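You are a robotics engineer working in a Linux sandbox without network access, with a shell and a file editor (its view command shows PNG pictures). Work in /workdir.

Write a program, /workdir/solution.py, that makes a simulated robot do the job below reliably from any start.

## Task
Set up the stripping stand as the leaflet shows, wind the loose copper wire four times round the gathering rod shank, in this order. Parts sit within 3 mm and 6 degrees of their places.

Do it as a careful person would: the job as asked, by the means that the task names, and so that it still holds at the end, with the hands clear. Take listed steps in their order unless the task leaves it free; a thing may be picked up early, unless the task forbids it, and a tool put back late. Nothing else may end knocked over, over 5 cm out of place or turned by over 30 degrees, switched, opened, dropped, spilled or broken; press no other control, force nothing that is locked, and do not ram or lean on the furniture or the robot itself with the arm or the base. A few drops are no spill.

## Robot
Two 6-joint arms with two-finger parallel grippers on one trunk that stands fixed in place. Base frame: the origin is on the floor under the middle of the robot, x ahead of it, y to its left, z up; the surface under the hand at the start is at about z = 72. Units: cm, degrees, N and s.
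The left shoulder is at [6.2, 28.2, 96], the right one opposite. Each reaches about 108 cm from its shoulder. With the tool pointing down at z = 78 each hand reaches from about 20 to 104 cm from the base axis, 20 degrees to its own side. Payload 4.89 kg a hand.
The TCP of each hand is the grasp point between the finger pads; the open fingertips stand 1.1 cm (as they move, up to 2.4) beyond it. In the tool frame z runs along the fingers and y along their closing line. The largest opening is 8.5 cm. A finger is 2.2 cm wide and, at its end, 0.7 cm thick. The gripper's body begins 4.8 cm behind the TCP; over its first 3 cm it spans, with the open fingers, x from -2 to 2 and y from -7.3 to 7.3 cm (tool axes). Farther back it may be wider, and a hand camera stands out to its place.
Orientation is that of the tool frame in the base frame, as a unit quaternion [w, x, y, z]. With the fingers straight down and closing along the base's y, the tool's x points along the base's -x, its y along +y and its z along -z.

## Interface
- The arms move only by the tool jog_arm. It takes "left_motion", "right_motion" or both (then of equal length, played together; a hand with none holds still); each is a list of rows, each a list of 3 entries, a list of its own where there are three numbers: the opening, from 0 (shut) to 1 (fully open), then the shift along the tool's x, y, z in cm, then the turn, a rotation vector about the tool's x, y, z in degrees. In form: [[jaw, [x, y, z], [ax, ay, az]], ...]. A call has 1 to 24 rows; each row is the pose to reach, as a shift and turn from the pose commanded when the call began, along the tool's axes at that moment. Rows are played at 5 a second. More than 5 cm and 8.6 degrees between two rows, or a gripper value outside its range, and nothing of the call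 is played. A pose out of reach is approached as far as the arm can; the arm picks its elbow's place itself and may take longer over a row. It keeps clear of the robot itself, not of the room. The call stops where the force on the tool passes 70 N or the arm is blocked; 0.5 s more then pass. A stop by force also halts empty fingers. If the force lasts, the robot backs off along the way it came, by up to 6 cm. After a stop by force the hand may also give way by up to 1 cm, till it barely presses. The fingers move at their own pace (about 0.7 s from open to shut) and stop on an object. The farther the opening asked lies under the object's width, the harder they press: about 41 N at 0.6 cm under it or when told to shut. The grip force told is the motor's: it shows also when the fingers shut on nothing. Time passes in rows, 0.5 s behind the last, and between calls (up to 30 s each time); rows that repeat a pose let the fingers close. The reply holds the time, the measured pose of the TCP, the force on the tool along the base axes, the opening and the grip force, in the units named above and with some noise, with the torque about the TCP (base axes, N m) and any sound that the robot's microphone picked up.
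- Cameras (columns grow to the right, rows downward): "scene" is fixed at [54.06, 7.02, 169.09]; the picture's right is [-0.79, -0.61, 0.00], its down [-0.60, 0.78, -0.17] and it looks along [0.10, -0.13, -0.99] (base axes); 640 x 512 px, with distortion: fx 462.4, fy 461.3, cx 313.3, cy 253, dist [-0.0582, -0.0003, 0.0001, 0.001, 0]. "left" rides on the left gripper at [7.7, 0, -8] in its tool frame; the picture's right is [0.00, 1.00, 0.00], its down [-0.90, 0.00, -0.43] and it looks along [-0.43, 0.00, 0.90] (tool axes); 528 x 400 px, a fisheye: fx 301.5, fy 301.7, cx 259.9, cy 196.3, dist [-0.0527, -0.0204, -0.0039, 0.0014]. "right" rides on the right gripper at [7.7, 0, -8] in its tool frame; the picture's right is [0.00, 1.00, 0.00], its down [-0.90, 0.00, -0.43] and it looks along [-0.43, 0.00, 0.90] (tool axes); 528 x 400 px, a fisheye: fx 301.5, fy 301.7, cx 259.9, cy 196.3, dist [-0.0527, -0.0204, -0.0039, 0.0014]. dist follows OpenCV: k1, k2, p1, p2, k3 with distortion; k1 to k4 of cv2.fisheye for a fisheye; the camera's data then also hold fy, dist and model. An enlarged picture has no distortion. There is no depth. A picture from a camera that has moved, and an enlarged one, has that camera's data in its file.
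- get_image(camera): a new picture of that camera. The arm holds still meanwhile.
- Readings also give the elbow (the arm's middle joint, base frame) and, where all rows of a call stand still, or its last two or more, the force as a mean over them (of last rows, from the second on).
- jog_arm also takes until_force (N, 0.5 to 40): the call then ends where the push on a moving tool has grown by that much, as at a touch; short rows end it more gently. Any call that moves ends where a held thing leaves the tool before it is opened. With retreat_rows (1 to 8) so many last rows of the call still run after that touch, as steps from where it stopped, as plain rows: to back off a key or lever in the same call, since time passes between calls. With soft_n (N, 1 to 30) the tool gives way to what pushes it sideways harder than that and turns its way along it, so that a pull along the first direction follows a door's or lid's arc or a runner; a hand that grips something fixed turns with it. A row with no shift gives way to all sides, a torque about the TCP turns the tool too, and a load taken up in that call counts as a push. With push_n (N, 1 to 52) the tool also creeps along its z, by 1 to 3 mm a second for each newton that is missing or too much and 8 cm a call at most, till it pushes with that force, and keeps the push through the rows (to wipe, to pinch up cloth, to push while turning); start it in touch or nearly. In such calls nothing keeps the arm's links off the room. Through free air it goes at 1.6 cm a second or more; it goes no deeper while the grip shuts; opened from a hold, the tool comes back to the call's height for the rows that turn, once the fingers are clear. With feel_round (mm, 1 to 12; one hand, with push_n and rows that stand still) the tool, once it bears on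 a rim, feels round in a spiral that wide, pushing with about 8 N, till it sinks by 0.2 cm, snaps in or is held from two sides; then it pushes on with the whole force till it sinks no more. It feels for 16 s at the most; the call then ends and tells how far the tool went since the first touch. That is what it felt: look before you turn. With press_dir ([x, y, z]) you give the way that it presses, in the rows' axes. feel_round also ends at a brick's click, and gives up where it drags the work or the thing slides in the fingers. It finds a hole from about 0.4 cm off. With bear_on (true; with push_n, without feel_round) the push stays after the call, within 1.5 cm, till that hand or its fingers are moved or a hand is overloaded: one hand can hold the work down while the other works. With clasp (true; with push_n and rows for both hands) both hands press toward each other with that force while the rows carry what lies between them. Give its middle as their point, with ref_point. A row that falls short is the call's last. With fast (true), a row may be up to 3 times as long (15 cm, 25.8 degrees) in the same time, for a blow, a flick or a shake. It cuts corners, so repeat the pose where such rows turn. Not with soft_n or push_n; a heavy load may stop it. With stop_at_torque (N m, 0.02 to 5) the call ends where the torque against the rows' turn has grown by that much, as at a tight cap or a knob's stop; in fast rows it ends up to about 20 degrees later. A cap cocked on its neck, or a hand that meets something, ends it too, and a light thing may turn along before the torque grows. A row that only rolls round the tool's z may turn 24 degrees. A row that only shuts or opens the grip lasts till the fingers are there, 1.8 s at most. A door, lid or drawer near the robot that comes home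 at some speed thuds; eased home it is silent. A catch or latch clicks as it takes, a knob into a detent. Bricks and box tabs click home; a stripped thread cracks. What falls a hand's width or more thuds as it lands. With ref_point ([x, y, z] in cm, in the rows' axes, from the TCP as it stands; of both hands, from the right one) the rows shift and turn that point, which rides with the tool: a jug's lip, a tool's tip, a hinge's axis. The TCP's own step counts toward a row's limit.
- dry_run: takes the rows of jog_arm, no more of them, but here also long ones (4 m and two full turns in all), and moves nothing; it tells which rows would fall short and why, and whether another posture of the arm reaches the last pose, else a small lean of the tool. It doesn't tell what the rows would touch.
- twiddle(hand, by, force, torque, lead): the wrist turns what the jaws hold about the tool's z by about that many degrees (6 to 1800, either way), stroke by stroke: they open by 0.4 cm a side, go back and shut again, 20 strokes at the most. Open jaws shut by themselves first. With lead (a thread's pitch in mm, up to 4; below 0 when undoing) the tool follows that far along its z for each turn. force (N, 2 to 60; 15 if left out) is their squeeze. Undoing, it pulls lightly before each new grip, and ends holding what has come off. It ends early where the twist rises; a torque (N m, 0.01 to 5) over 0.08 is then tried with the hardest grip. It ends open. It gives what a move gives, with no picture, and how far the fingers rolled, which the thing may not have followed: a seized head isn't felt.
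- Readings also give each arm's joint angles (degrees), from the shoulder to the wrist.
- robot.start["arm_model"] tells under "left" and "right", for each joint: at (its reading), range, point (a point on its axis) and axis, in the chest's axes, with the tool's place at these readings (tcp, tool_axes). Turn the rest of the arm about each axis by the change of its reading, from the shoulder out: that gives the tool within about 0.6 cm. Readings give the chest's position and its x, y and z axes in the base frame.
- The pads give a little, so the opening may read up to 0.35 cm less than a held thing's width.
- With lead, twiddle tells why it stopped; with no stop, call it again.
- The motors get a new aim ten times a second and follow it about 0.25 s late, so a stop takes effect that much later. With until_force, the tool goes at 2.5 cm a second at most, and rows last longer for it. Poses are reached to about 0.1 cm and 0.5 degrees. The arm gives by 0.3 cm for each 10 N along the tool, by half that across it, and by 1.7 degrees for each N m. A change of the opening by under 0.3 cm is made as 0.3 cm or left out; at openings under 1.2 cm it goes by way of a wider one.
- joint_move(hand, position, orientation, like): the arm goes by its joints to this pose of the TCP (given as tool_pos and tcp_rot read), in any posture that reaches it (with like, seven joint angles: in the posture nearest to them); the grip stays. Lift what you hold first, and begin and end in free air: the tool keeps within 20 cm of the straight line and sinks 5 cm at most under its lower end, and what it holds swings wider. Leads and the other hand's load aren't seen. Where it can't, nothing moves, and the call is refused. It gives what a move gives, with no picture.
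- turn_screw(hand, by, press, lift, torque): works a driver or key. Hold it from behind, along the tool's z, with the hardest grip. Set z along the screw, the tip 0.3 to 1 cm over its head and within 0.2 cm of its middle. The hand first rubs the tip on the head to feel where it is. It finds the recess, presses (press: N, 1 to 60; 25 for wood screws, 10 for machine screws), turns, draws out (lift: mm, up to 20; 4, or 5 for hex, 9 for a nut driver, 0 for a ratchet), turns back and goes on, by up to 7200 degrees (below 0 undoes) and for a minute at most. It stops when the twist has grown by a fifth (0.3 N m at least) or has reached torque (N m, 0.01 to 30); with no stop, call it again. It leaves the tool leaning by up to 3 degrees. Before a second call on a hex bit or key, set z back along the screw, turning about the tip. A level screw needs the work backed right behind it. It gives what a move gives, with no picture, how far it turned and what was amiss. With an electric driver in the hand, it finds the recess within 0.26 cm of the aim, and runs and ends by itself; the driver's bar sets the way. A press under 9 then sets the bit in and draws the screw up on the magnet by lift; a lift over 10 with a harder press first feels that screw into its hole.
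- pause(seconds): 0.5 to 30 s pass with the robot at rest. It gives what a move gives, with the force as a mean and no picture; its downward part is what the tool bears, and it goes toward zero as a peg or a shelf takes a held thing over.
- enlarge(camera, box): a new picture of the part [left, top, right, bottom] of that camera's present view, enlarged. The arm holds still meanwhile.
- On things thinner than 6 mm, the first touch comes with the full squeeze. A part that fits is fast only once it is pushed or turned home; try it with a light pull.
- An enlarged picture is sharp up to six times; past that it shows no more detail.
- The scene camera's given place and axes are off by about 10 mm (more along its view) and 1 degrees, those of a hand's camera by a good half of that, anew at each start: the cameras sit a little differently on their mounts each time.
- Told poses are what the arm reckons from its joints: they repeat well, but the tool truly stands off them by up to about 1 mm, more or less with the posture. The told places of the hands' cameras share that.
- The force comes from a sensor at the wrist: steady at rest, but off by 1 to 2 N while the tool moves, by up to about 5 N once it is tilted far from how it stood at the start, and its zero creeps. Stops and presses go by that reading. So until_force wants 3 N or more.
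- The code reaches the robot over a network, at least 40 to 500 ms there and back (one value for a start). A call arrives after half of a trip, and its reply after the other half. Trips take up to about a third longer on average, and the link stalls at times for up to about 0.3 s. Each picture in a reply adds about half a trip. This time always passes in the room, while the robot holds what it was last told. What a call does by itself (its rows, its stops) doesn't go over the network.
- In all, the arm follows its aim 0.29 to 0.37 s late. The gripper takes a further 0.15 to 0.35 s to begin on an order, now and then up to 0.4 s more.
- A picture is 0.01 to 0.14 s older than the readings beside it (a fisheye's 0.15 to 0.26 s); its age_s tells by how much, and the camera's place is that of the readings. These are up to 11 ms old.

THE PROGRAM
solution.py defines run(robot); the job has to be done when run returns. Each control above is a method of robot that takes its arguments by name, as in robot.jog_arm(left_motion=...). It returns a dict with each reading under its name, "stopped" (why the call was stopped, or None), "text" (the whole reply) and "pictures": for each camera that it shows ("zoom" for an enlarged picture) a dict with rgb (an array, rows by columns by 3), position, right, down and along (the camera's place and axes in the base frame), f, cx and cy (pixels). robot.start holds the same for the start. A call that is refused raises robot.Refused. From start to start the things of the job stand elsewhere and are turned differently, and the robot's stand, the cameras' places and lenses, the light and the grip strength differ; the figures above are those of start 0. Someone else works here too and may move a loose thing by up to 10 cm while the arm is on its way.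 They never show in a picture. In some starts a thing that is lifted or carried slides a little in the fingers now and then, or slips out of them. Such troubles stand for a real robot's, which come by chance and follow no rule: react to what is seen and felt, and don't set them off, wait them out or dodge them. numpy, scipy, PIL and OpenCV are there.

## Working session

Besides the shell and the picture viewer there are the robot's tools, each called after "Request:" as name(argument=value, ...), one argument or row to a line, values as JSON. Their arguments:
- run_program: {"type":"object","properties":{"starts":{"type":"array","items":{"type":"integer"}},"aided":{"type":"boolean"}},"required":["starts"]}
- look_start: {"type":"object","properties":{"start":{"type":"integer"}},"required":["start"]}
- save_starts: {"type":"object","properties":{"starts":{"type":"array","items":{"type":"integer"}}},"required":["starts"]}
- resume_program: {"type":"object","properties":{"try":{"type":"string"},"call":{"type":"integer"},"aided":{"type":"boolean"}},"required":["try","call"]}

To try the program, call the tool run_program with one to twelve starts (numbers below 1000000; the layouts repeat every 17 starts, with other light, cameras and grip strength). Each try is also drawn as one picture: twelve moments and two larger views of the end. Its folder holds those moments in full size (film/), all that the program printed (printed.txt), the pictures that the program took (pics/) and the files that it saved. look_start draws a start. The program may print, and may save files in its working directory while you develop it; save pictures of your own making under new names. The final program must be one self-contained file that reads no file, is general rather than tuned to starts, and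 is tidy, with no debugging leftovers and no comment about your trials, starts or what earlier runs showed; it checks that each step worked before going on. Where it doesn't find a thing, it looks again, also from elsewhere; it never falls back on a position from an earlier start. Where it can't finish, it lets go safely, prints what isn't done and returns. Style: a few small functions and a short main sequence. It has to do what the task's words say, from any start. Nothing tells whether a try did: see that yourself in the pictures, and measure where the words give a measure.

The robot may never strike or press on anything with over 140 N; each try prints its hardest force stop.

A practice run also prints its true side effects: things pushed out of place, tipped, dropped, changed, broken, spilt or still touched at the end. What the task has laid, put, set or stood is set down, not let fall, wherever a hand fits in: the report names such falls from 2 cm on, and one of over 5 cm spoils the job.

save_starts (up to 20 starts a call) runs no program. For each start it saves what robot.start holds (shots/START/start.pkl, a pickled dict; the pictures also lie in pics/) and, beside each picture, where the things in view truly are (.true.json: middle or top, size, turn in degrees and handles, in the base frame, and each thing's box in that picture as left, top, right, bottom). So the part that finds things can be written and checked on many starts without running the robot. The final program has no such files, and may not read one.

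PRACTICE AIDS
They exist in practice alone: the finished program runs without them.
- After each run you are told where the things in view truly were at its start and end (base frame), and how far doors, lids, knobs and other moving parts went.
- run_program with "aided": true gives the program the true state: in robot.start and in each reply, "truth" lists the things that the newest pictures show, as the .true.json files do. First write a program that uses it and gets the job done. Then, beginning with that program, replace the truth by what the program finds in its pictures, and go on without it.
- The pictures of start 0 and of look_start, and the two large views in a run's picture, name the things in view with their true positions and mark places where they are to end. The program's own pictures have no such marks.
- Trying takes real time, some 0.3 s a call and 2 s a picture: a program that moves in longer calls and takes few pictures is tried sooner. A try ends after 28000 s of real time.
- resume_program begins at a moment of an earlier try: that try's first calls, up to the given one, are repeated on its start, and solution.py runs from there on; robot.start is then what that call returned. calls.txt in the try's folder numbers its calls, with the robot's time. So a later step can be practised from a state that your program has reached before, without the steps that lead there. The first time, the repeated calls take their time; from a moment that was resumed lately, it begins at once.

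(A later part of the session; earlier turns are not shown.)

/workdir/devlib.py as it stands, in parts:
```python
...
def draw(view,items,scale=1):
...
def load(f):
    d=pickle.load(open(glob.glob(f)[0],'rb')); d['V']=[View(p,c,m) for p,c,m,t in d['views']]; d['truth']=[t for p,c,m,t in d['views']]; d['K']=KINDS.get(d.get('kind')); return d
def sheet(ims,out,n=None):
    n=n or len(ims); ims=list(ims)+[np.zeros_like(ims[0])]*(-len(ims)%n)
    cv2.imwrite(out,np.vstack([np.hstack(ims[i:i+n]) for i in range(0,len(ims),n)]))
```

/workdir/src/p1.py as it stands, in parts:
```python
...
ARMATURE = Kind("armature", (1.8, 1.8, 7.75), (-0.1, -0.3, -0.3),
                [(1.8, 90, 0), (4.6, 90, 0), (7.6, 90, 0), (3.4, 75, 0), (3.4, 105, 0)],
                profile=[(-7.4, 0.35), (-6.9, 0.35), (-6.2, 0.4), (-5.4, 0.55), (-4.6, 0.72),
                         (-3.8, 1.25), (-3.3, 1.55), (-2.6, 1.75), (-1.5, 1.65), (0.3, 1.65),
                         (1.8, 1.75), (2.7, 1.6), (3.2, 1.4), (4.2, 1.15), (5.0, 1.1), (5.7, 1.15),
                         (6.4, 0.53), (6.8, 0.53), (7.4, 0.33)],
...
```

Request:
run_program(
  starts=[21,23,28,46],
  aided=true,
)

```text
start 21: the program ran to its end; ended at 313 s after 129 calls; force stops 0; side effects: none; picture: runs/019_start21/film.png
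truly, at the start (base frame, cm): stand fork middle [88.3, -21.6, 77.2], turned -121.0 degrees; stand fork middle [85.7, -25.9, 77.2], turned -121.0 degrees; gathering rod middle [93.2, 23.4, 80.5], turned -78.0 degrees; scorched armature middle [74.2, 19.4, 73.8], turned -141.0 degrees; loose copper wire middle [73.5, 21.3, 73.4]; gathering rod shank top [93.2, 23.4, 80.5], turned -69.0 degrees; rod block middle [93.2, 23.4, 73.4], turned -78.0 degrees; slotted block middle [87.0, -23.7, 73.1], turned -121.0 degrees
truly, at the end (base frame, cm): stand fork middle [87.3, -5.9, 77.0], turned -90.0 degrees; stand fork middle [87.3, 5.8, 77.0], turned -90.0 degrees; gathering rod middle [78.8, 1.0, 80.5], turned -92.0 degrees; scorched armature middle [87.3, 0.5, 79.6], turned -90.0 degrees; loose copper wire middle [85.6, 1.1, 78.6]; gathering rod shank top [78.8, 1.0, 80.5], turned 92.0 degrees
02 0.01] true yaw -121.0 tilt 0
[57|153]   feel right short 0.07 [0.2, 0.2, 0.5] 2.6
[62|159]   fit12 fork [0.9  0.94] moved [-0.01  0.05  0.13] [-0.3  0.3  0.5] err [-0.07  0.02  0.1 ] true yaw -90.0 tilt 0
[62|159]   fit13 fork [0.9  0.95] moved [-0.01  0.06  0.14] [-0.4  0.3  0.6] err [-0.07  0.02  0.11] true yaw -90.0 tilt 0
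[64|163]   feel right short 3.03 [0.4, 0.7, -1.8] 0.8
[67|165]   fit14 fork [0.91 0.94] moved [0.01 0.03 0.01] [0.  0.2 0.2] err [-0.02  0.07  0.2 ] true yaw -91.0 tilt 1
[67|165]   fit15 fork [0.91 0.94] moved [0.01 0.03 0.01] [-0.1  0.3  0.3] err [-0.01  0.07  0.21] true yaw -91.0 tilt 1
[69|170]   feel right short 1.43 [0.3, 0.1, 0.2] 0.8
[77|190]   fit16 fork [0.87 0.91] moved [ 0.04 -0.   -0.1 ] [-0.6 -0.3 -0.5] err [ 0.  -0.  -0.1] true yaw -90.0 tilt 0
[77|190] ===== seat rod
[82|203] search17 rod 0.81 [93.18 23.51 80.51] z [-0.  0.  1.] err [-0.02  0.11  0.01] true yaw -78.0 tilt 0
[82|203] plan left w 1.0 pick yaw -5 lean [-0. -0.  0.] place yaw -20 lean [ 0.  0. -0.] 0.2s
[85|211]   fit18 rod [0.75] moved [ 0.22 -0.03  0.02] [-0.7 -2.3 -0.4] err [0.2  0.08 0.02] true yaw -78.0 tilt 0
[87|217]   feel left short 0.07 [0.5, 0.3, 0.4] 2.85
[92|224]   fit19 rod [0.64 0.69] moved [-0.03  0.05  0.35] [-0.2 -0.5 -0.5] err [ 0.06 -0.02  0.35] true yaw -93.0 tilt 1
[92|224]   fit20 rod [0.65 0.69] moved [0.03 0.1  0.44] [-0.8  0.3 -1.5] err [0.11 0.03 0.44] true yaw -93.0 tilt 1
[94|229]   feel left short 1.60 [0.4, -0.3, 0.0] 1.0
[102|247]   fit21 rod [0.83 0.82] moved [-0.01 -0.   -0.27] [-0.1  0.3 -0.8] err [ 0.01  0.02 -0.23] true yaw -92.0 tilt 0
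[102|247] ===== seat armature
[107|260] search22 armature 0.78 [74.24 19.41 73.91] z [-0.78 -0.63 -0.01] err [0.04 0.01 0.11] true yaw -141.0 tilt 0
[107|260] plan left w 3.6 pick yaw 39 lean [-0. -1.  0.] place yaw 90 lean [ 0. -4.  0.] 0.0s
[110|268]   fit23 armature [0.78] moved [-0.04  0.05 -0.04] [-0.3 -0.1 -0.2] err [0.   0.07 0.07] true yaw -141.0 tilt 0
[112|274]   feel left short 0.07 [-0.2, -0.1, -0.2] 5.45
[117|282]   fit24 armature [0.54 0.49] moved [ 0.05 -0.12  0.16] [ 3.1 -0.4 -0.6] err [-0.01 -0.04  0.29] true yaw -90.0 tilt 2
[117|282]   fit25 armature [0.54 0.49] moved [ 0.06 -0.11  0.16] [ 3.3 -0.2 -0.6] err [-0.   -0.03  0.29] true yaw -90.0 tilt 2
[119|288]   feel left short 1.49 [1.3, -0.2, -2.3] 3.27
[128|309]   fit26 armature [0.73 0.69] moved [-0.02 -0.14  0.1 ] [ 0.  -1.5 -0.5] err [-0.   -0.08  0.1 ] true yaw -90.0 tilt 1
[129|313] end real 280s pictures 40

start 23: the program ran to its end; ended at 371 s after 149 calls; force stops 0; side effects: none; picture: runs/019_start23/film.png
truly, at the start (base frame, cm): stand fork middle [59.1, -19.2, 77.2], turned -58.0 degrees; stand fork middle [61.7, -23.4, 77.2], turned -58.0 degrees; gathering rod middle [83.2, 17.9, 80.5], turned -80.0 degrees; scorched armature middle [67.5, 17.2, 73.8], turned 21.0 degrees; loose copper wire middle [67.5, 17.5, 73.9]; gathering rod shank top [83.2, 17.9, 80.5], turned -76.0 degrees; slotted block middle [60.4, -21.3, 73.1], turned -58.0 degrees; leaflet middle [104.7, -9.5, 85.3], turned -71.0 degrees
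truly, at the end (base frame, cm): stand fork middle [77.3, 5.8, 77.0], turned -90.0 degrees; stand fork middle [77.3, -5.9, 77.0], turned -90.0 degrees; gathering rod middle [68.8, 1.0, 80.5], turned -92.0 degrees; scorched armature middle [77.4, 0.4, 79.6], turned -91.0 degrees; loose copper wire middle [77.1, 0.3, 79.4]; gathering rod shank top [68.8, 1.0, 80.5], turned 92.0 degrees; slotted block middle [60.4, -21.3, 73.1], turned -58.0 degrees
5 0.9 ] moved [ 0.03 -0.01 -0.12] [-0.5  0.  -0.7] err [-0.06 -0.02 -0.12] true yaw -90.0 tilt 0
[72|186] ===== seat rod
[77|198] search15 rod 0.85 [83.12 17.87 80.54] z [-0.01 -0.    1.  ] err [-0.08 -0.03  0.04] true yaw -80.0 tilt 0
[77|198] plan left w 1.0 pick yaw -9 lean [ 0. -0.  0.] place yaw -20 lean [ 0.  0. -0.] 0.4s
[80|207]   fit16 rod [0.72] moved [ 0.21 -0.04  0.02] [-0.1 -2.3 -0.7] err [ 0.13 -0.07  0.05] true yaw -80.0 tilt 0
[82|213]   feel left short 0.02 [0.3, 0.9, 0.3] 2.75
[87|220]   fit17 rod [0.65 0.46] moved [0.01 0.02 0.34] [-0.8 -1.1 -0.1] err [-0.14  0.02  0.34] true yaw -92.0 tilt 0
[87|220]   fit18 rod [0.64 0.43] moved [ 0.18 -0.04  0.33] [-0.2  0.5 -1.7] err [ 0.03 -0.04  0.34] true yaw -92.0 tilt 0
[89|225]   feel left short 1.54 [0.6, 0.2, 0.5] 1.0
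[97|243]   fit19 rod [0.87 0.8 ] moved [ 0.01  0.04 -0.14] [-0.2  0.2  0.5] err [-0.05  0.01 -0.09] true yaw -92.0 tilt 0
[97|243] ===== seat armature
[102|255] search20 armature 0.77 [67.44 17.2  73.85] z [ 0.93  0.36 -0.01] err [-0.06  0.    0.05] true yaw 21.0 tilt 0
[102|255] plan left w 3.6 pick yaw 21 lean [-0.  0.  0.] place yaw -90 lean [ 0.  0. -0.] 0.0s
[105|263]   fit21 armature [0.77] moved [-0.03  0.02  0.07] [0.9 0.3 0.2] err [-0.09  0.02  0.12] true yaw 21.0 tilt 0
[107|269]   feel left short 0.16 [-1.8, 1.9, 4.9] 5.43
[110|272]    ! stopped in row 9 (left hand): the held thing left the tool; the commanded pose is now the measured one ['heard: thud']
Trouble: the left arm was stopped on its way.
[122|298] search22 armature 0.74 [58.02 12.65 73.87] z [ 0.93  0.37 -0.01] err [-0.08 -0.05  0.07] true yaw 23.0 tilt 14
[127|318] search23 armature 0.73 [58.   12.67 73.93] z [0.92 0.39 0.  ] err [-0.1  -0.03  0.13] true yaw 23.0 tilt 14
[127|318] plan left w 3.6 pick yaw 23 lean [ 1.  0. -0.] place yaw -90 lean [ 0.  0. -0.] 0.1s
[130|326]   fit24 armature [0.69] moved [-0.03  0.05  0.02] [-0.9  0.3 -0.3] err [-0.12  0.02  0.14] true yaw 23.0 tilt 14
[132|332]   feel left short 0.08 [-1.0, 1.9, 2.5] 5.48
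[138|343]   fit25 armature [0.56 0.5 ] moved [-0.04 -0.16 -0.38] [2.9 0.1 0.1] err [-0.06  0.03  0.06] true yaw -90.0 tilt 24
[138|343]   fit26 armature [0.56 0.51] moved [-0.06 -0.14 -0.36] [ 3.6 -0.   0.8] err [-0.08  0.05  0.08] true yaw -90.0 tilt 24
[140|349]   feel left short 1.36 [0.8, 0.7, -3.5] 3.27
[148|367]   fit27 armature [0.7  0.67] moved [ 0.04 -0.17  0.16] [ 0.3  0.2 -1. ] err [-0.12 -0.03  0.16] true yaw -91.0 tilt 36
[149|370] end real 352s pictures 45

start 28: the program ran to its end; ended at 432 s after 161 calls; force stops 0; side effects: none; picture: runs/019_start28/film.png
truly, at the start (base frame, cm): stand fork middle [75.4, -22.7, 77.2], turned -101.0 degrees; stand fork middle [74.5, -27.6, 77.2], turned -101.0 degrees; gathering rod middle [95.1, 20.4, 80.5], turned -88.0 degrees; scorched armature middle [74.5, 11.9, 73.8], turned 48.0 degrees; loose copper wire middle [72.4, 10.3, 73.6]; gathering rod shank top [95.1, 20.4, 80.5], turned -88.0 degrees; slotted block middle [75.0, -25.2, 73.1], turned -101.0 degrees; rod block middle [95.1, 20.4, 73.4], turned -88.0 degrees
truly, at the end (base frame, cm): stand fork middle [87.3, 0.8, 77.0], turned -89.0 degrees; stand fork middle [87.3, -10.9, 77.0], turned -90.0 degrees; gathering rod middle [78.8, -4.0, 80.6], turned -109.0 degrees; scorched armature middle [74.5, 11.9, 73.8], turned 48.0 degrees; loose copper wire middle [72.4, 10.3, 73.6]; gathering rod shank top [78.8, -4.0, 80.6], turned -101.0 degrees; rod block middle [95.1, 20.4, 73.4], turned -88.0 degrees; slotted block middle [75.1, -25.3, 73.1], turned -106.0 degrees
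eel left short 1.58 [0.2, -0.2, 0.0] 0.99
[100|251]   fit21 rod [0.87 0.81] moved [ 0.01  0.02 -0.2 ] [0.  0.4 0.8] err [-0.07 -0.02 -0.24] true yaw -109.0 tilt 0
[100|251] ===== seat armature
[105|264] search22 armature 0.77 [74.44 11.93 73.88] z [0.66 0.75 0.02] err [-0.06  0.03  0.08] true yaw 48.0 tilt 0
[105|264] plan right w 3.6 pick yaw 48 lean [ 1. -0.  0.] place yaw -90 lean [-0.  0.  0.] 0.0s
Trouble: the left camera has no free place to look from.
[114|286] search23 armature 0.75 [74.38 11.92 73.93] z [ 0.67  0.74 -0.01] err [-0.12  0.02  0.13] true yaw 48.0 tilt 0
[119|304] search24 armature 0.77 [74.41 11.91 73.91] z [0.67 0.75 0.02] err [-0.09  0.01  0.11] true yaw 48.0 tilt 0
[119|304] plan right w 3.6 pick yaw 48 lean [ 1. -1.  0.] place yaw -90 lean [-0.  0.  0.] 0.0s
Trouble: the left camera has no free place to look from.
[128|327] search25 armature 0.76 [74.44 11.91 73.83] z [ 0.67  0.74 -0.01] err [-0.06  0.01  0.03] true yaw 48.0 tilt 0
[133|346] search26 armature 0.78 [74.48 11.86 73.83] z [ 0.67  0.74 -0.  ] err [-0.02 -0.04  0.03] true yaw 48.0 tilt 0
[133|346] plan right w 3.6 pick yaw 48 lean [-0. -0.  0.] place yaw -90 lean [-0.  0.  0.] 0.0s
Trouble: the left camera has no free place to look from.
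[142|370] search27 armature 0.76 [74.42 11.93 73.82] z [ 0.67  0.74 -0.01] err [-0.08  0.03  0.02] true yaw 48.0 tilt 0
[147|390] search28 armature 0.76 [74.41 11.93 73.92] z [0.67 0.74 0.02] err [-0.09  0.03  0.12] true yaw 48.0 tilt 0
[147|390] plan right w 3.6 pick yaw 48 lean [ 0. -1.  0.] place yaw -90 lean [-0.  0.  0.] 0.1s
Trouble: the left camera has no free place to look from.
[156|412] search29 armature 0.75 [74.37 11.94 73.92] z [ 0.67  0.74 -0.  ] err [-0.13  0.04  0.12] true yaw 48.0 tilt 0
[161|432] search30 armature 0.76 [74.4  11.9  73.91] z [0.67 0.75 0.02] err [-0.1  -0.    0.11] true yaw 48.0 tilt 0
[161|432] plan right w 3.6 pick yaw 48 lean [ 1. -0.  0.] place yaw -90 lean [-0.  0.  0.] 0.1s
Trouble: the left camera has no free place to look from.
Traceback (most recent call last):
  File "solution.py", line 864, in run
    _run(Spy(robot))
    ~~~~^^^^^^^^^^^^
  File "solution.py", line 790, in run
    persist(bench, seat, part)
    ~~~~~~~^^^^^^^^^^^^^^^^^^^
  File "solution.py", line 860, in persist
    return _persist(bench, step, *a, **k)
  File "solution.py", line 783, in persist
    raise Trouble(f"gave up after {tries} tries")
<run_path>.Trouble: gave up after 5 tries

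[161|432] end real 359s pictures 59

start 46: the program ran to its end; ended at 544 s after 235 calls; force stops 0; side effects: none; picture: runs/019_start46/film.png
truly, at the start (base frame, cm): stand fork middle [62.1, -16.3, 77.2], turned -83.0 degrees; stand fork middle [62.7, -21.3, 77.2], turned -83.0 degrees; gathering rod middle [83.0, 23.7, 80.5], turned -79.0 degrees; scorched armature middle [72.3, 26.0, 73.8], turned -88.0 degrees; loose copper wire middle [70.3, 26.6, 73.4]; gathering rod shank top [83.0, 23.7, 80.5], turned -86.0 degrees; slotted block middle [62.4, -18.8, 73.1], turned -83.0 degrees; rod block middle [83.0, 23.7, 73.4], turned -79.0 degrees
truly, at the end (base frame, cm): stand fork middle [77.3, 5.8, 77.0], turned 89.0 degrees; stand fork middle [73.4, -13.4, 73.3], turned -83.0 degrees; gathering rod middle [83.0, 23.7, 80.5], turned -79.0 degrees; scorched armature middle [72.3, 26.0, 73.8], turned -88.0 degrees; loose copper wire middle [70.3, 26.6, 73.4]; gathering rod shank top [83.0, 23.7, 80.5], turned -86.0 degrees; slotted block middle [62.6, -19.4, 73.1], turned -84.0 degrees; leaflet middle [104.6, 7.2, 85.3], turned -102.0 degrees; rod block middle [83.0, 23.7, 73.4], turned -79.0 degrees
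.    0.01] [-0.   0.3 -0.1] err [ 0.02 -0.08  0.1 ] true yaw -87.0 tilt 1
[183|392]   fit50 fork [0.82 0.94] moved [0.06 0.02 0.02] [-0.3  0.7 -0. ] err [ 0.04 -0.06  0.11] true yaw -87.0 tilt 1
[185|396]   feel right short 3.25 [-0.4, 0.5, 1.5] 0.79
[189|405]    ! stopped in row 9 (right hand): the held thing left the tool; the commanded pose is now the measured one []
[190|412]   feel right short 4.62 [-0.6, 0.7, 2.2] 0.0
Trouble: the fork did not go into its seat.
[202|436] search51 fork 0.46 [ 73.43 -13.51  73.46] z [ 0.99  0.12 -0.  ] err [ 0.03 -0.11  0.16] true yaw -83.0 tilt 90
[202|436] search52 rod 0.74 [82.92 23.47 80.55] z [-0. -0.  1.] err [-0.08 -0.23  0.05] true yaw -79.0 tilt 0
[202|436] search53 armature 0.75 [72.28 25.98 73.78] z [ 0.02 -1.   -0.02] err [-0.02 -0.02 -0.02] true yaw -88.0 tilt 0
[206|458] search54 fork 0.69 [ 73.44 -13.33  73.35] z [ 0.99  0.12 -0.02] err [0.04 0.07 0.05] true yaw -83.0 tilt 90
Trouble: no hand can take the fork where it is.
[216|479] search55 fork 0.44 [ 73.35 -13.57  73.42] z [ 0.99  0.11 -0.03] err [-0.05 -0.17  0.12] true yaw -83.0 tilt 90
[216|479] search56 rod 0.79 [83.04 23.44 80.55] z [-0. -0.  1.] err [ 0.04 -0.26  0.05] true yaw -79.0 tilt 0
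[216|479] search57 armature 0.75 [72.28 25.94 73.74] z [ 0.02 -1.   -0.02] err [-0.02 -0.06 -0.06] true yaw -88.0 tilt 0
[221|501] search58 fork 0.70 [ 73.43 -13.33  73.31] z [ 0.99  0.12 -0.02] err [0.03 0.07 0.01] true yaw -83.0 tilt 90
Trouble: no hand can take the fork where it is.
[231|524] search59 fork 0.48 [ 73.46 -13.46  73.45] z [ 0.99  0.13 -0.02] err [ 0.06 -0.06  0.15] true yaw -83.0 tilt 90
[231|524] search60 rod 0.68 [83.2  23.54 80.55] z [-0.  0.  1.] err [ 0.2  -0.16  0.05] true yaw -79.0 tilt 0
[231|524] search61 armature 0.75 [72.22 26.   73.73] z [ 0.02 -1.   -0.01] err [-0.08 -0.   -0.07] true yaw -88.0 tilt 0
[235|544] search62 fork 0.69 [ 73.43 -13.34  73.34] z [ 0.99  0.12 -0.02] err [0.03 0.06 0.04] true yaw -83.0 tilt 90
Trouble: no hand can take the fork where it is.
Traceback (most recent call last):
  File "solution.py", line 864, in run
    _run(Spy(robot))
    ~~~~^^^^^^^^^^^^
  File "solution.py", line 790, in run
    persist(bench, seat, part)
    ~~~~~~~^^^^^^^^^^^^^^^^^^^
  File "solution.py", line 860, in persist
    return _persist(bench, step, *a, **k)
  File "solution.py", line 783, in persist
    raise Trouble(f"gave up after {tries} tries")
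<run_path>.Trouble: gave up after 5 tries

[235|544] end real 494s pictures 80
```

```bash
cd /workdir && cut -c1-170 runs/019_start46/printed.txt | head -78; grep -h "feel" runs/019_start2*/printed.txt | cut -c1-80
```

```text
[0|0] ===== find_board
[23|52] ===== seat fork
[28|80] search5 fork 0.77 [ 62.08 -16.3   77.19] z [-0. -0.  1.] err [-0.02 -0.   -0.01] true yaw -83.0 tilt 0
[28|80] plan right w 0.8 pick yaw 5 lean [ 0. -0.  0.] place yaw -0 lean [-0.  0.  0.] 0.1s
[31|90]   fit6 fork [0.71] moved [ 0.18 -0.01 -0.  ] [-0.8 -3.5  0.3] err [ 0.16 -0.01 -0.02] true yaw -83.0 tilt 0
[33|96]   feel right short 0.05 [0.3, 0.9, 1.6] 2.55
[36|99]    ! stopped in row 14 (right hand): the held thing left the tool; the commanded pose is now the measured one []
Trouble: the right arm was stopped on its way.
[49|130] search7 fork 0.84 [74.07  8.31 75.2 ] z [-0.02  1.   -0.03] err [ 0.07 -0.29 -0.  ] true yaw 92.0 tilt 90
[49|130] search8 fork 0.60 [ 62.49 -21.33  77.2 ] z [0. 0. 1.] err [-0.21 -0.03 -0.  ] true yaw -83.0 tilt 0
[49|130] search9 rod 0.79 [83.03 23.43 80.55] z [-0. -0.  1.] err [ 0.03 -0.27  0.05] true yaw -79.0 tilt 0
[49|130] search10 armature 0.75 [72.27 25.95 73.72] z [ 0.02 -1.   -0.02] err [-0.03 -0.05 -0.08] true yaw -88.0 tilt 0
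[54|157] search11 fork 0.90 [74.1   8.53 75.15] z [-0.05  1.    0.03] err [ 0.1  -0.07 -0.05] true yaw 92.0 tilt 90
[54|157] plan left w 2.6 pick yaw 93 lean [-46.  -2.   0.] place yaw -90 lean [-42.   0.   0.] 0.2s
[58|169]   fit12 fork [0.84] moved [-0.06 -0.07 -0.01] [ 0.9 -1.2 -0.3] err [ 0.05 -0.14 -0.06] true yaw 92.0 tilt 90
[60|174]   feel left short 0.03 [0.1, 1.5, -0.5] 4.4
[66|186]   fit13 fork [0.88 0.94] moved [-0.02 -0.09  0.27] [-1.1 -0.5  0.6] err [ 0.01 -0.05  0.17] true yaw 89.0 tilt 1
[66|186]   fit14 fork [0.88 0.94] moved [-0.03 -0.04  0.27] [-2.4 -0.4  0.9] err [0.   0.01 0.17] true yaw 89.0 tilt 1
[68|191]   feel left short 1.35 [0.0, 1.4, 1.0] 2.6
[76|209]   fit15 fork [0.81 0.89] moved [ 0.05 -0.01 -0.12] [ 0.1 -0.4 -1.5] err [ 0.07  0.01 -0.12] true yaw 89.0 tilt 0
[76|209] ===== seat fork
[80|216] search16 fork 0.75 [ 62.65 -21.27  77.19] z [-0.  0.  1.] err [-0.05  0.03 -0.01] true yaw -83.0 tilt 0
[80|216] plan right w 0.8 pick yaw 4 lean [-0. -0.  0.] place yaw -0 lean [-0.  0.  0.] 0.1s
[83|226]   fit17 fork [0.69] moved [ 0.2  -0.01  0.01] [-1.1 -3.3 -0.4] err [0.14 0.02 0.  ] true yaw -83.0 tilt 0
[85|232]   feel right short 0.04 [-0.2, 0.8, 1.2] 2.55
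[90|239]   fit18 fork [0.84 0.93] moved [ 0.06 -0.03  0.19] [-0.2  0.8 -1.2] err [-0.03 -0.05  0.19] true yaw -90.0 tilt 0
[90|239]   fit19 fork [0.84 0.94] moved [ 0.07 -0.02  0.16] [-0.6  0.8 -2.2] err [-0.03 -0.03  0.17] true yaw -90.0 tilt 0
[92|243]   feel right short 2.76 [-0.7, 0.7, -0.3] 0.79
[95|244]   fit20 fork [0.85 0.94] moved [-0.01 -0.03  0.01] [-0.   0.5 -1. ] err [-0.04 -0.    0.1 ] true yaw -88.0 tilt 1
[95|244]   fit21 fork [0.85 0.94] moved [ 0.01 -0.02  0.02] [ 0.1  0.8 -1.8] err [-0.02  0.    0.11] true yaw -88.0 tilt 1
[97|248]   feel right short 3.30 [0.0, -0.5, 0.7] 0.79
[100|250]   fit22 fork [0.82 0.94] moved [-0.03 -0.    0.01] [ 0.1 -0.5 -0.2] err [-0.01  0.02  0.22] true yaw -86.0 tilt 1
[100|250]   fit23 fork [0.81 0.94] moved [ 0.02  0.03 -0.03] [-0.5  0.3  0.1] err [0.04 0.05 0.18] true yaw -86.0 tilt 1
[102|254]   feel right short 3.31 [-1.0, 0.2, 1.3] 0.79
[105|255]   fit24 fork [0.84 0.94] moved [ 0.01 -0.03 -0.05] [-0.2 -0.1  0.3] err [-0.01 -0.05  0.17] true yaw -86.0 tilt 1
[105|255]   fit25 fork [0.83 0.94] moved [ 0.06  0.   -0.03] [-0.6  0.8  0.6] err [ 0.04 -0.01  0.18] true yaw -86.0 tilt 1
[107|260]   feel right short 3.23 [-0.6, 0.8, 1.6] 0.79
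[110|261]   fit26 fork [0.81 0.94] moved [0.02 0.05 0.02] [-0.3  0.2  0.2] err [0.04 0.03 0.11] true yaw -86.0 tilt 1
[110|261]   fit27 fork [0.81 0.94] moved [0.06 0.07 0.03] [-0.5  0.9 -0. ] err [0.08 0.05 0.11] true yaw -86.0 tilt 1
[112|265]   feel right short 3.25 [-0.6, 0.4, 1.0] 0.79
[115|267]   fit28 fork [0.83 0.94] moved [-0.05 -0.01  0.02] [ 0.1 -0.1 -0.1] err [-0.04 -0.03  0.2 ] true yaw -86.0 tilt 1
[115|267]   fit29 fork [0.83 0.94] moved [-0.03 -0.    0.02] [-0.1  0.4 -0.5] err [-0.01 -0.02  0.2 ] true yaw -86.0 tilt 1
[117|270]   feel right short 3.28 [-0.5, -0.1, 1.6] 0.79
[120|272]   fit30 fork [0.83 0.94] moved [ 0.06 -0.   -0.05] [-0.   0.1  0.1] err [ 0.02 -0.05  0.13] true yaw -87.0 tilt 1
[120|272]   fit31 fork [0.83 0.94] moved [ 0.07  0.01 -0.05] [-0.2  0.3  0.1] err [ 0.03 -0.04  0.13] true yaw -87.0 tilt 1
[122|276]   feel right short 3.22 [-0.9, 0.2, 1.3] 0.79
[127|291]   feel right short 7.79 [-0.4, 1.0, 1.9] 0.79
Trouble: the fork did not go into its seat.
[139|314] search32 fork 0.55 [ 62.67 -21.47  77.2 ] z [0. 0. 1.] err [-0.13 -0.07 -0.  ] true yaw -82.0 tilt 0
[139|314] search33 rod 0.75 [83.08 23.45 80.55] z [-0. -0.  1.] err [ 0.08 -0.25  0.05] true yaw -79.0 tilt 0
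[139|314] search34 armature 0.74 [72.22 25.97 73.72] z [ 0.02 -1.   -0.  ] err [-0.08 -0.03 -0.08] true yaw -88.0 tilt 0
[143|336] search35 fork 0.75 [ 62.76 -21.34  77.19] z [-0.  0.  1.] err [-0.04  0.06 -0.01] true yaw -82.0 tilt 0
[143|336] plan right w 0.8 pick yaw 6 lean [-0. -0.  0.] place yaw -0 lean [-0.  0.  0.] 0.1s
[146|346]   fit36 fork [0.66] moved [0.2  0.   0.01] [-0.5 -3.1 -0.8] err [0.16 0.06 0.  ] true yaw -82.0 tilt 0
[148|352]   feel right short 0.07 [-0.9, 0.4, 0.8] 2.55
[153|358]   fit37 fork [0.82 0.93] moved [-0.02 -0.04  0.21] [-0.1  0.3 -1.9] err [-0.01  0.02  0.11] true yaw -90.0 tilt 0
[153|358]   fit38 fork [0.83 0.93] moved [-0.01 -0.06  0.2 ] [ 0.4  0.6 -3. ] err [0.01 0.   0.1 ] true yaw -90.0 tilt 0
[155|362]   feel right short 3.23 [-0.8, 0.3, 1.0] 0.79
[158|364]   fit39 fork [0.86 0.94] moved [-0.   -0.01  0.05] [ 0.  -0.  -0.6] err [ 0.   -0.04  0.23] true yaw -88.0 tilt 1
[158|364]   fit40 fork [0.87 0.94] moved [-0.   -0.01  0.05] [-0.1 -0.1 -1.4] err [ 0.   -0.05  0.22] true yaw -88.0 tilt 1
[160|368]   feel right short 3.30 [-1.0, 0.8, 1.7] 0.79
[163|370]   fit41 fork [0.86 0.94] moved [-0.01 -0.01 -0.01] [-0.2  0.3  0.2] err [ 0.03 -0.09  0.16] true yaw -86.0 tilt 1
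[163|370]   fit42 fork [0.86 0.94] moved [ 0.01 -0.01 -0.  ] [-0.3  0.6 -0. ] err [ 0.04 -0.08  0.17] true yaw -86.0 tilt 1
[165|374]   feel right short 3.32 [-0.5, 0.4, 1.2] 0.79
[168|375]   fit43 fork [0.83 0.94] moved [ 0.01 -0.   -0.04] [-0.3 -0.2  0.3] err [-0.06 -0.07  0.14] true yaw -86.0 tilt 1
[168|375]   fit44 fork [0.83 0.94] moved [ 0.02 -0.   -0.04] [-0.4 -0.1  0.4] err [-0.05 -0.07  0.13] true yaw -86.0 tilt 1
[170|379]   feel right short 3.27 [-1.0, 0.8, 1.5] 0.79
[173|381]   fit45 fork [0.83 0.94] moved [0.03 0.03 0.01] [0.  0.8 0.5] err [-0.01  0.03  0.2 ] true yaw -87.0 tilt 1
[173|381]   fit46 fork [0.83 0.94] moved [0.05 0.04 0.01] [-0.2  1.4  0.6] err [0.   0.04 0.2 ] true yaw -87.0 tilt 1
[175|385]   feel right short 3.25 [-0.2, 0.9, 1.0] 0.79
[178|386]   fit47 fork [0.87 0.94] moved [-0.04  0.01 -0.02] [ 0.  -0.3  0.1] err [0.01 0.02 0.18] true yaw -87.0 tilt 2
[178|386]   fit48 fork [0.87 0.94] moved [-0.03  0.02 -0.02] [-0.1 -0.  -0. ] err [0.02 0.02 0.18] true yaw -87.0 tilt 2
[180|391]   feel right short 3.22 [-0.8, 0.1, 1.0] 0.79
[183|392]   fit49 fork [0.82 0.94] moved [ 0.04 -0.    0.01] [-0.   0.3 -0.1] err [ 0.02 -0.08  0.1 ] true yaw -87.0 tilt 1
[183|392]   fit50 fork [0.82 0.94] moved [0.06 0.02 0.02] [-0.3  0.7 -0. ] err [ 0.04 -0.06  0.11] true yaw -87.0 tilt 1
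[185|396]   feel right short 3.25 [-0.4, 0.5, 1.5] 0.79
[189|405]    ! stopped in row 9 (right hand): the held thing left the tool; the commanded pose is now the measured one []
[190|412]   feel right short 4.62 [-0.6, 0.7, 2.2] 0.0
[33|96]   feel right short 0.11 [0.6, 0.2, -0.7] 2.6
[40|110]   feel right short 1.36 [0.5, 0.7, 0.1] 0.8
[57|153]   feel right short 0.07 [0.2, 0.2, 0.5] 2.6
[64|163]   feel right short 3.03 [0.4, 0.7, -1.8] 0.8
[69|170]   feel right short 1.43 [0.3, 0.1, 0.2] 0.8
[87|217]   feel left short 0.07 [0.5, 0.3, 0.4] 2.85
[94|229]   feel left short 1.60 [0.4, -0.3, 0.0] 1.0
[112|274]   feel left short 0.07 [-0.2, -0.1, -0.2] 5.45
[119|288]   feel left short 1.49 [1.3, -0.2, -2.3] 3.27
[33|97]   feel right short 0.03 [0.3, -0.3, 0.5] 2.59
[40|110]   feel right short 1.44 [0.0, -0.1, 0.7] 0.81
[57|155]   feel right short 0.07 [-0.4, -0.1, 0.4] 2.65
[64|167]   feel right short 1.36 [-0.1, -0.4, 0.8] 0.81
[82|213]   feel left short 0.02 [0.3, 0.9, 0.3] 2.75
[89|225]   feel left short 1.54 [0.6, 0.2, 0.5] 1.0
[107|269]   feel left short 0.16 [-1.8, 1.9, 4.9] 5.43
[132|332]   feel left short 0.08 [-1.0, 1.9, 2.5] 5.48
[140|349]   feel left short 1.36 [0.8, 0.7, -3.5] 3.27
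[33|99]   feel right short 0.05 [-0.2, 0.4, 0.2] 2.58
[43|114]   feel right short 1.39 [0.2, 0.2, 0.2] 0.8
[60|159]   feel right short 0.04 [0.1, 0.4, 0.2] 2.62
[67|172]   feel right short 1.39 [0.3, 0.2, 0.1] 0.8
[85|220]   feel left short 0.04 [0.7, -0.2, 0.4] 2.77
[92|233]   feel left short 1.58 [0.2, -0.2, 0.0] 0.99
```

```bash
cd /workdir && OMP_NUM_THREADS=1 python3 - <<'E'
from devlib import *
a=load('runs/019_start21/f024*'); b=load('runs/019_start23/f025*')
print([t for t in a['truth'][0] if 'arma' in t['name']],[t for t in b['truth'][0] if 'arma' in t['name']])
sheet([draw(v,[(ARMATURE,a['T'])]) for v in a['V']]+[draw(v,[(ARMATURE,b['T'])]) for v in b['V']],'tmp/a.png',2)
E
```

```text
[{'name': 'scorched armature', 'centre': [87.4, 0.4, 83.9], 'size': [15.5, 3.6, 3.6], 'yaw': -90.0, 'tilt': 2, 'foot_top_z': [81.9, 85.9]}] [{'name': 'scorched armature', 'centre': [77.3, 0.4, 83.6], 'size': [15.5, 3.6, 3.6], 'yaw': -90.0, 'tilt': 24, 'foot_top_z': [80.9, 86.3]}]
```

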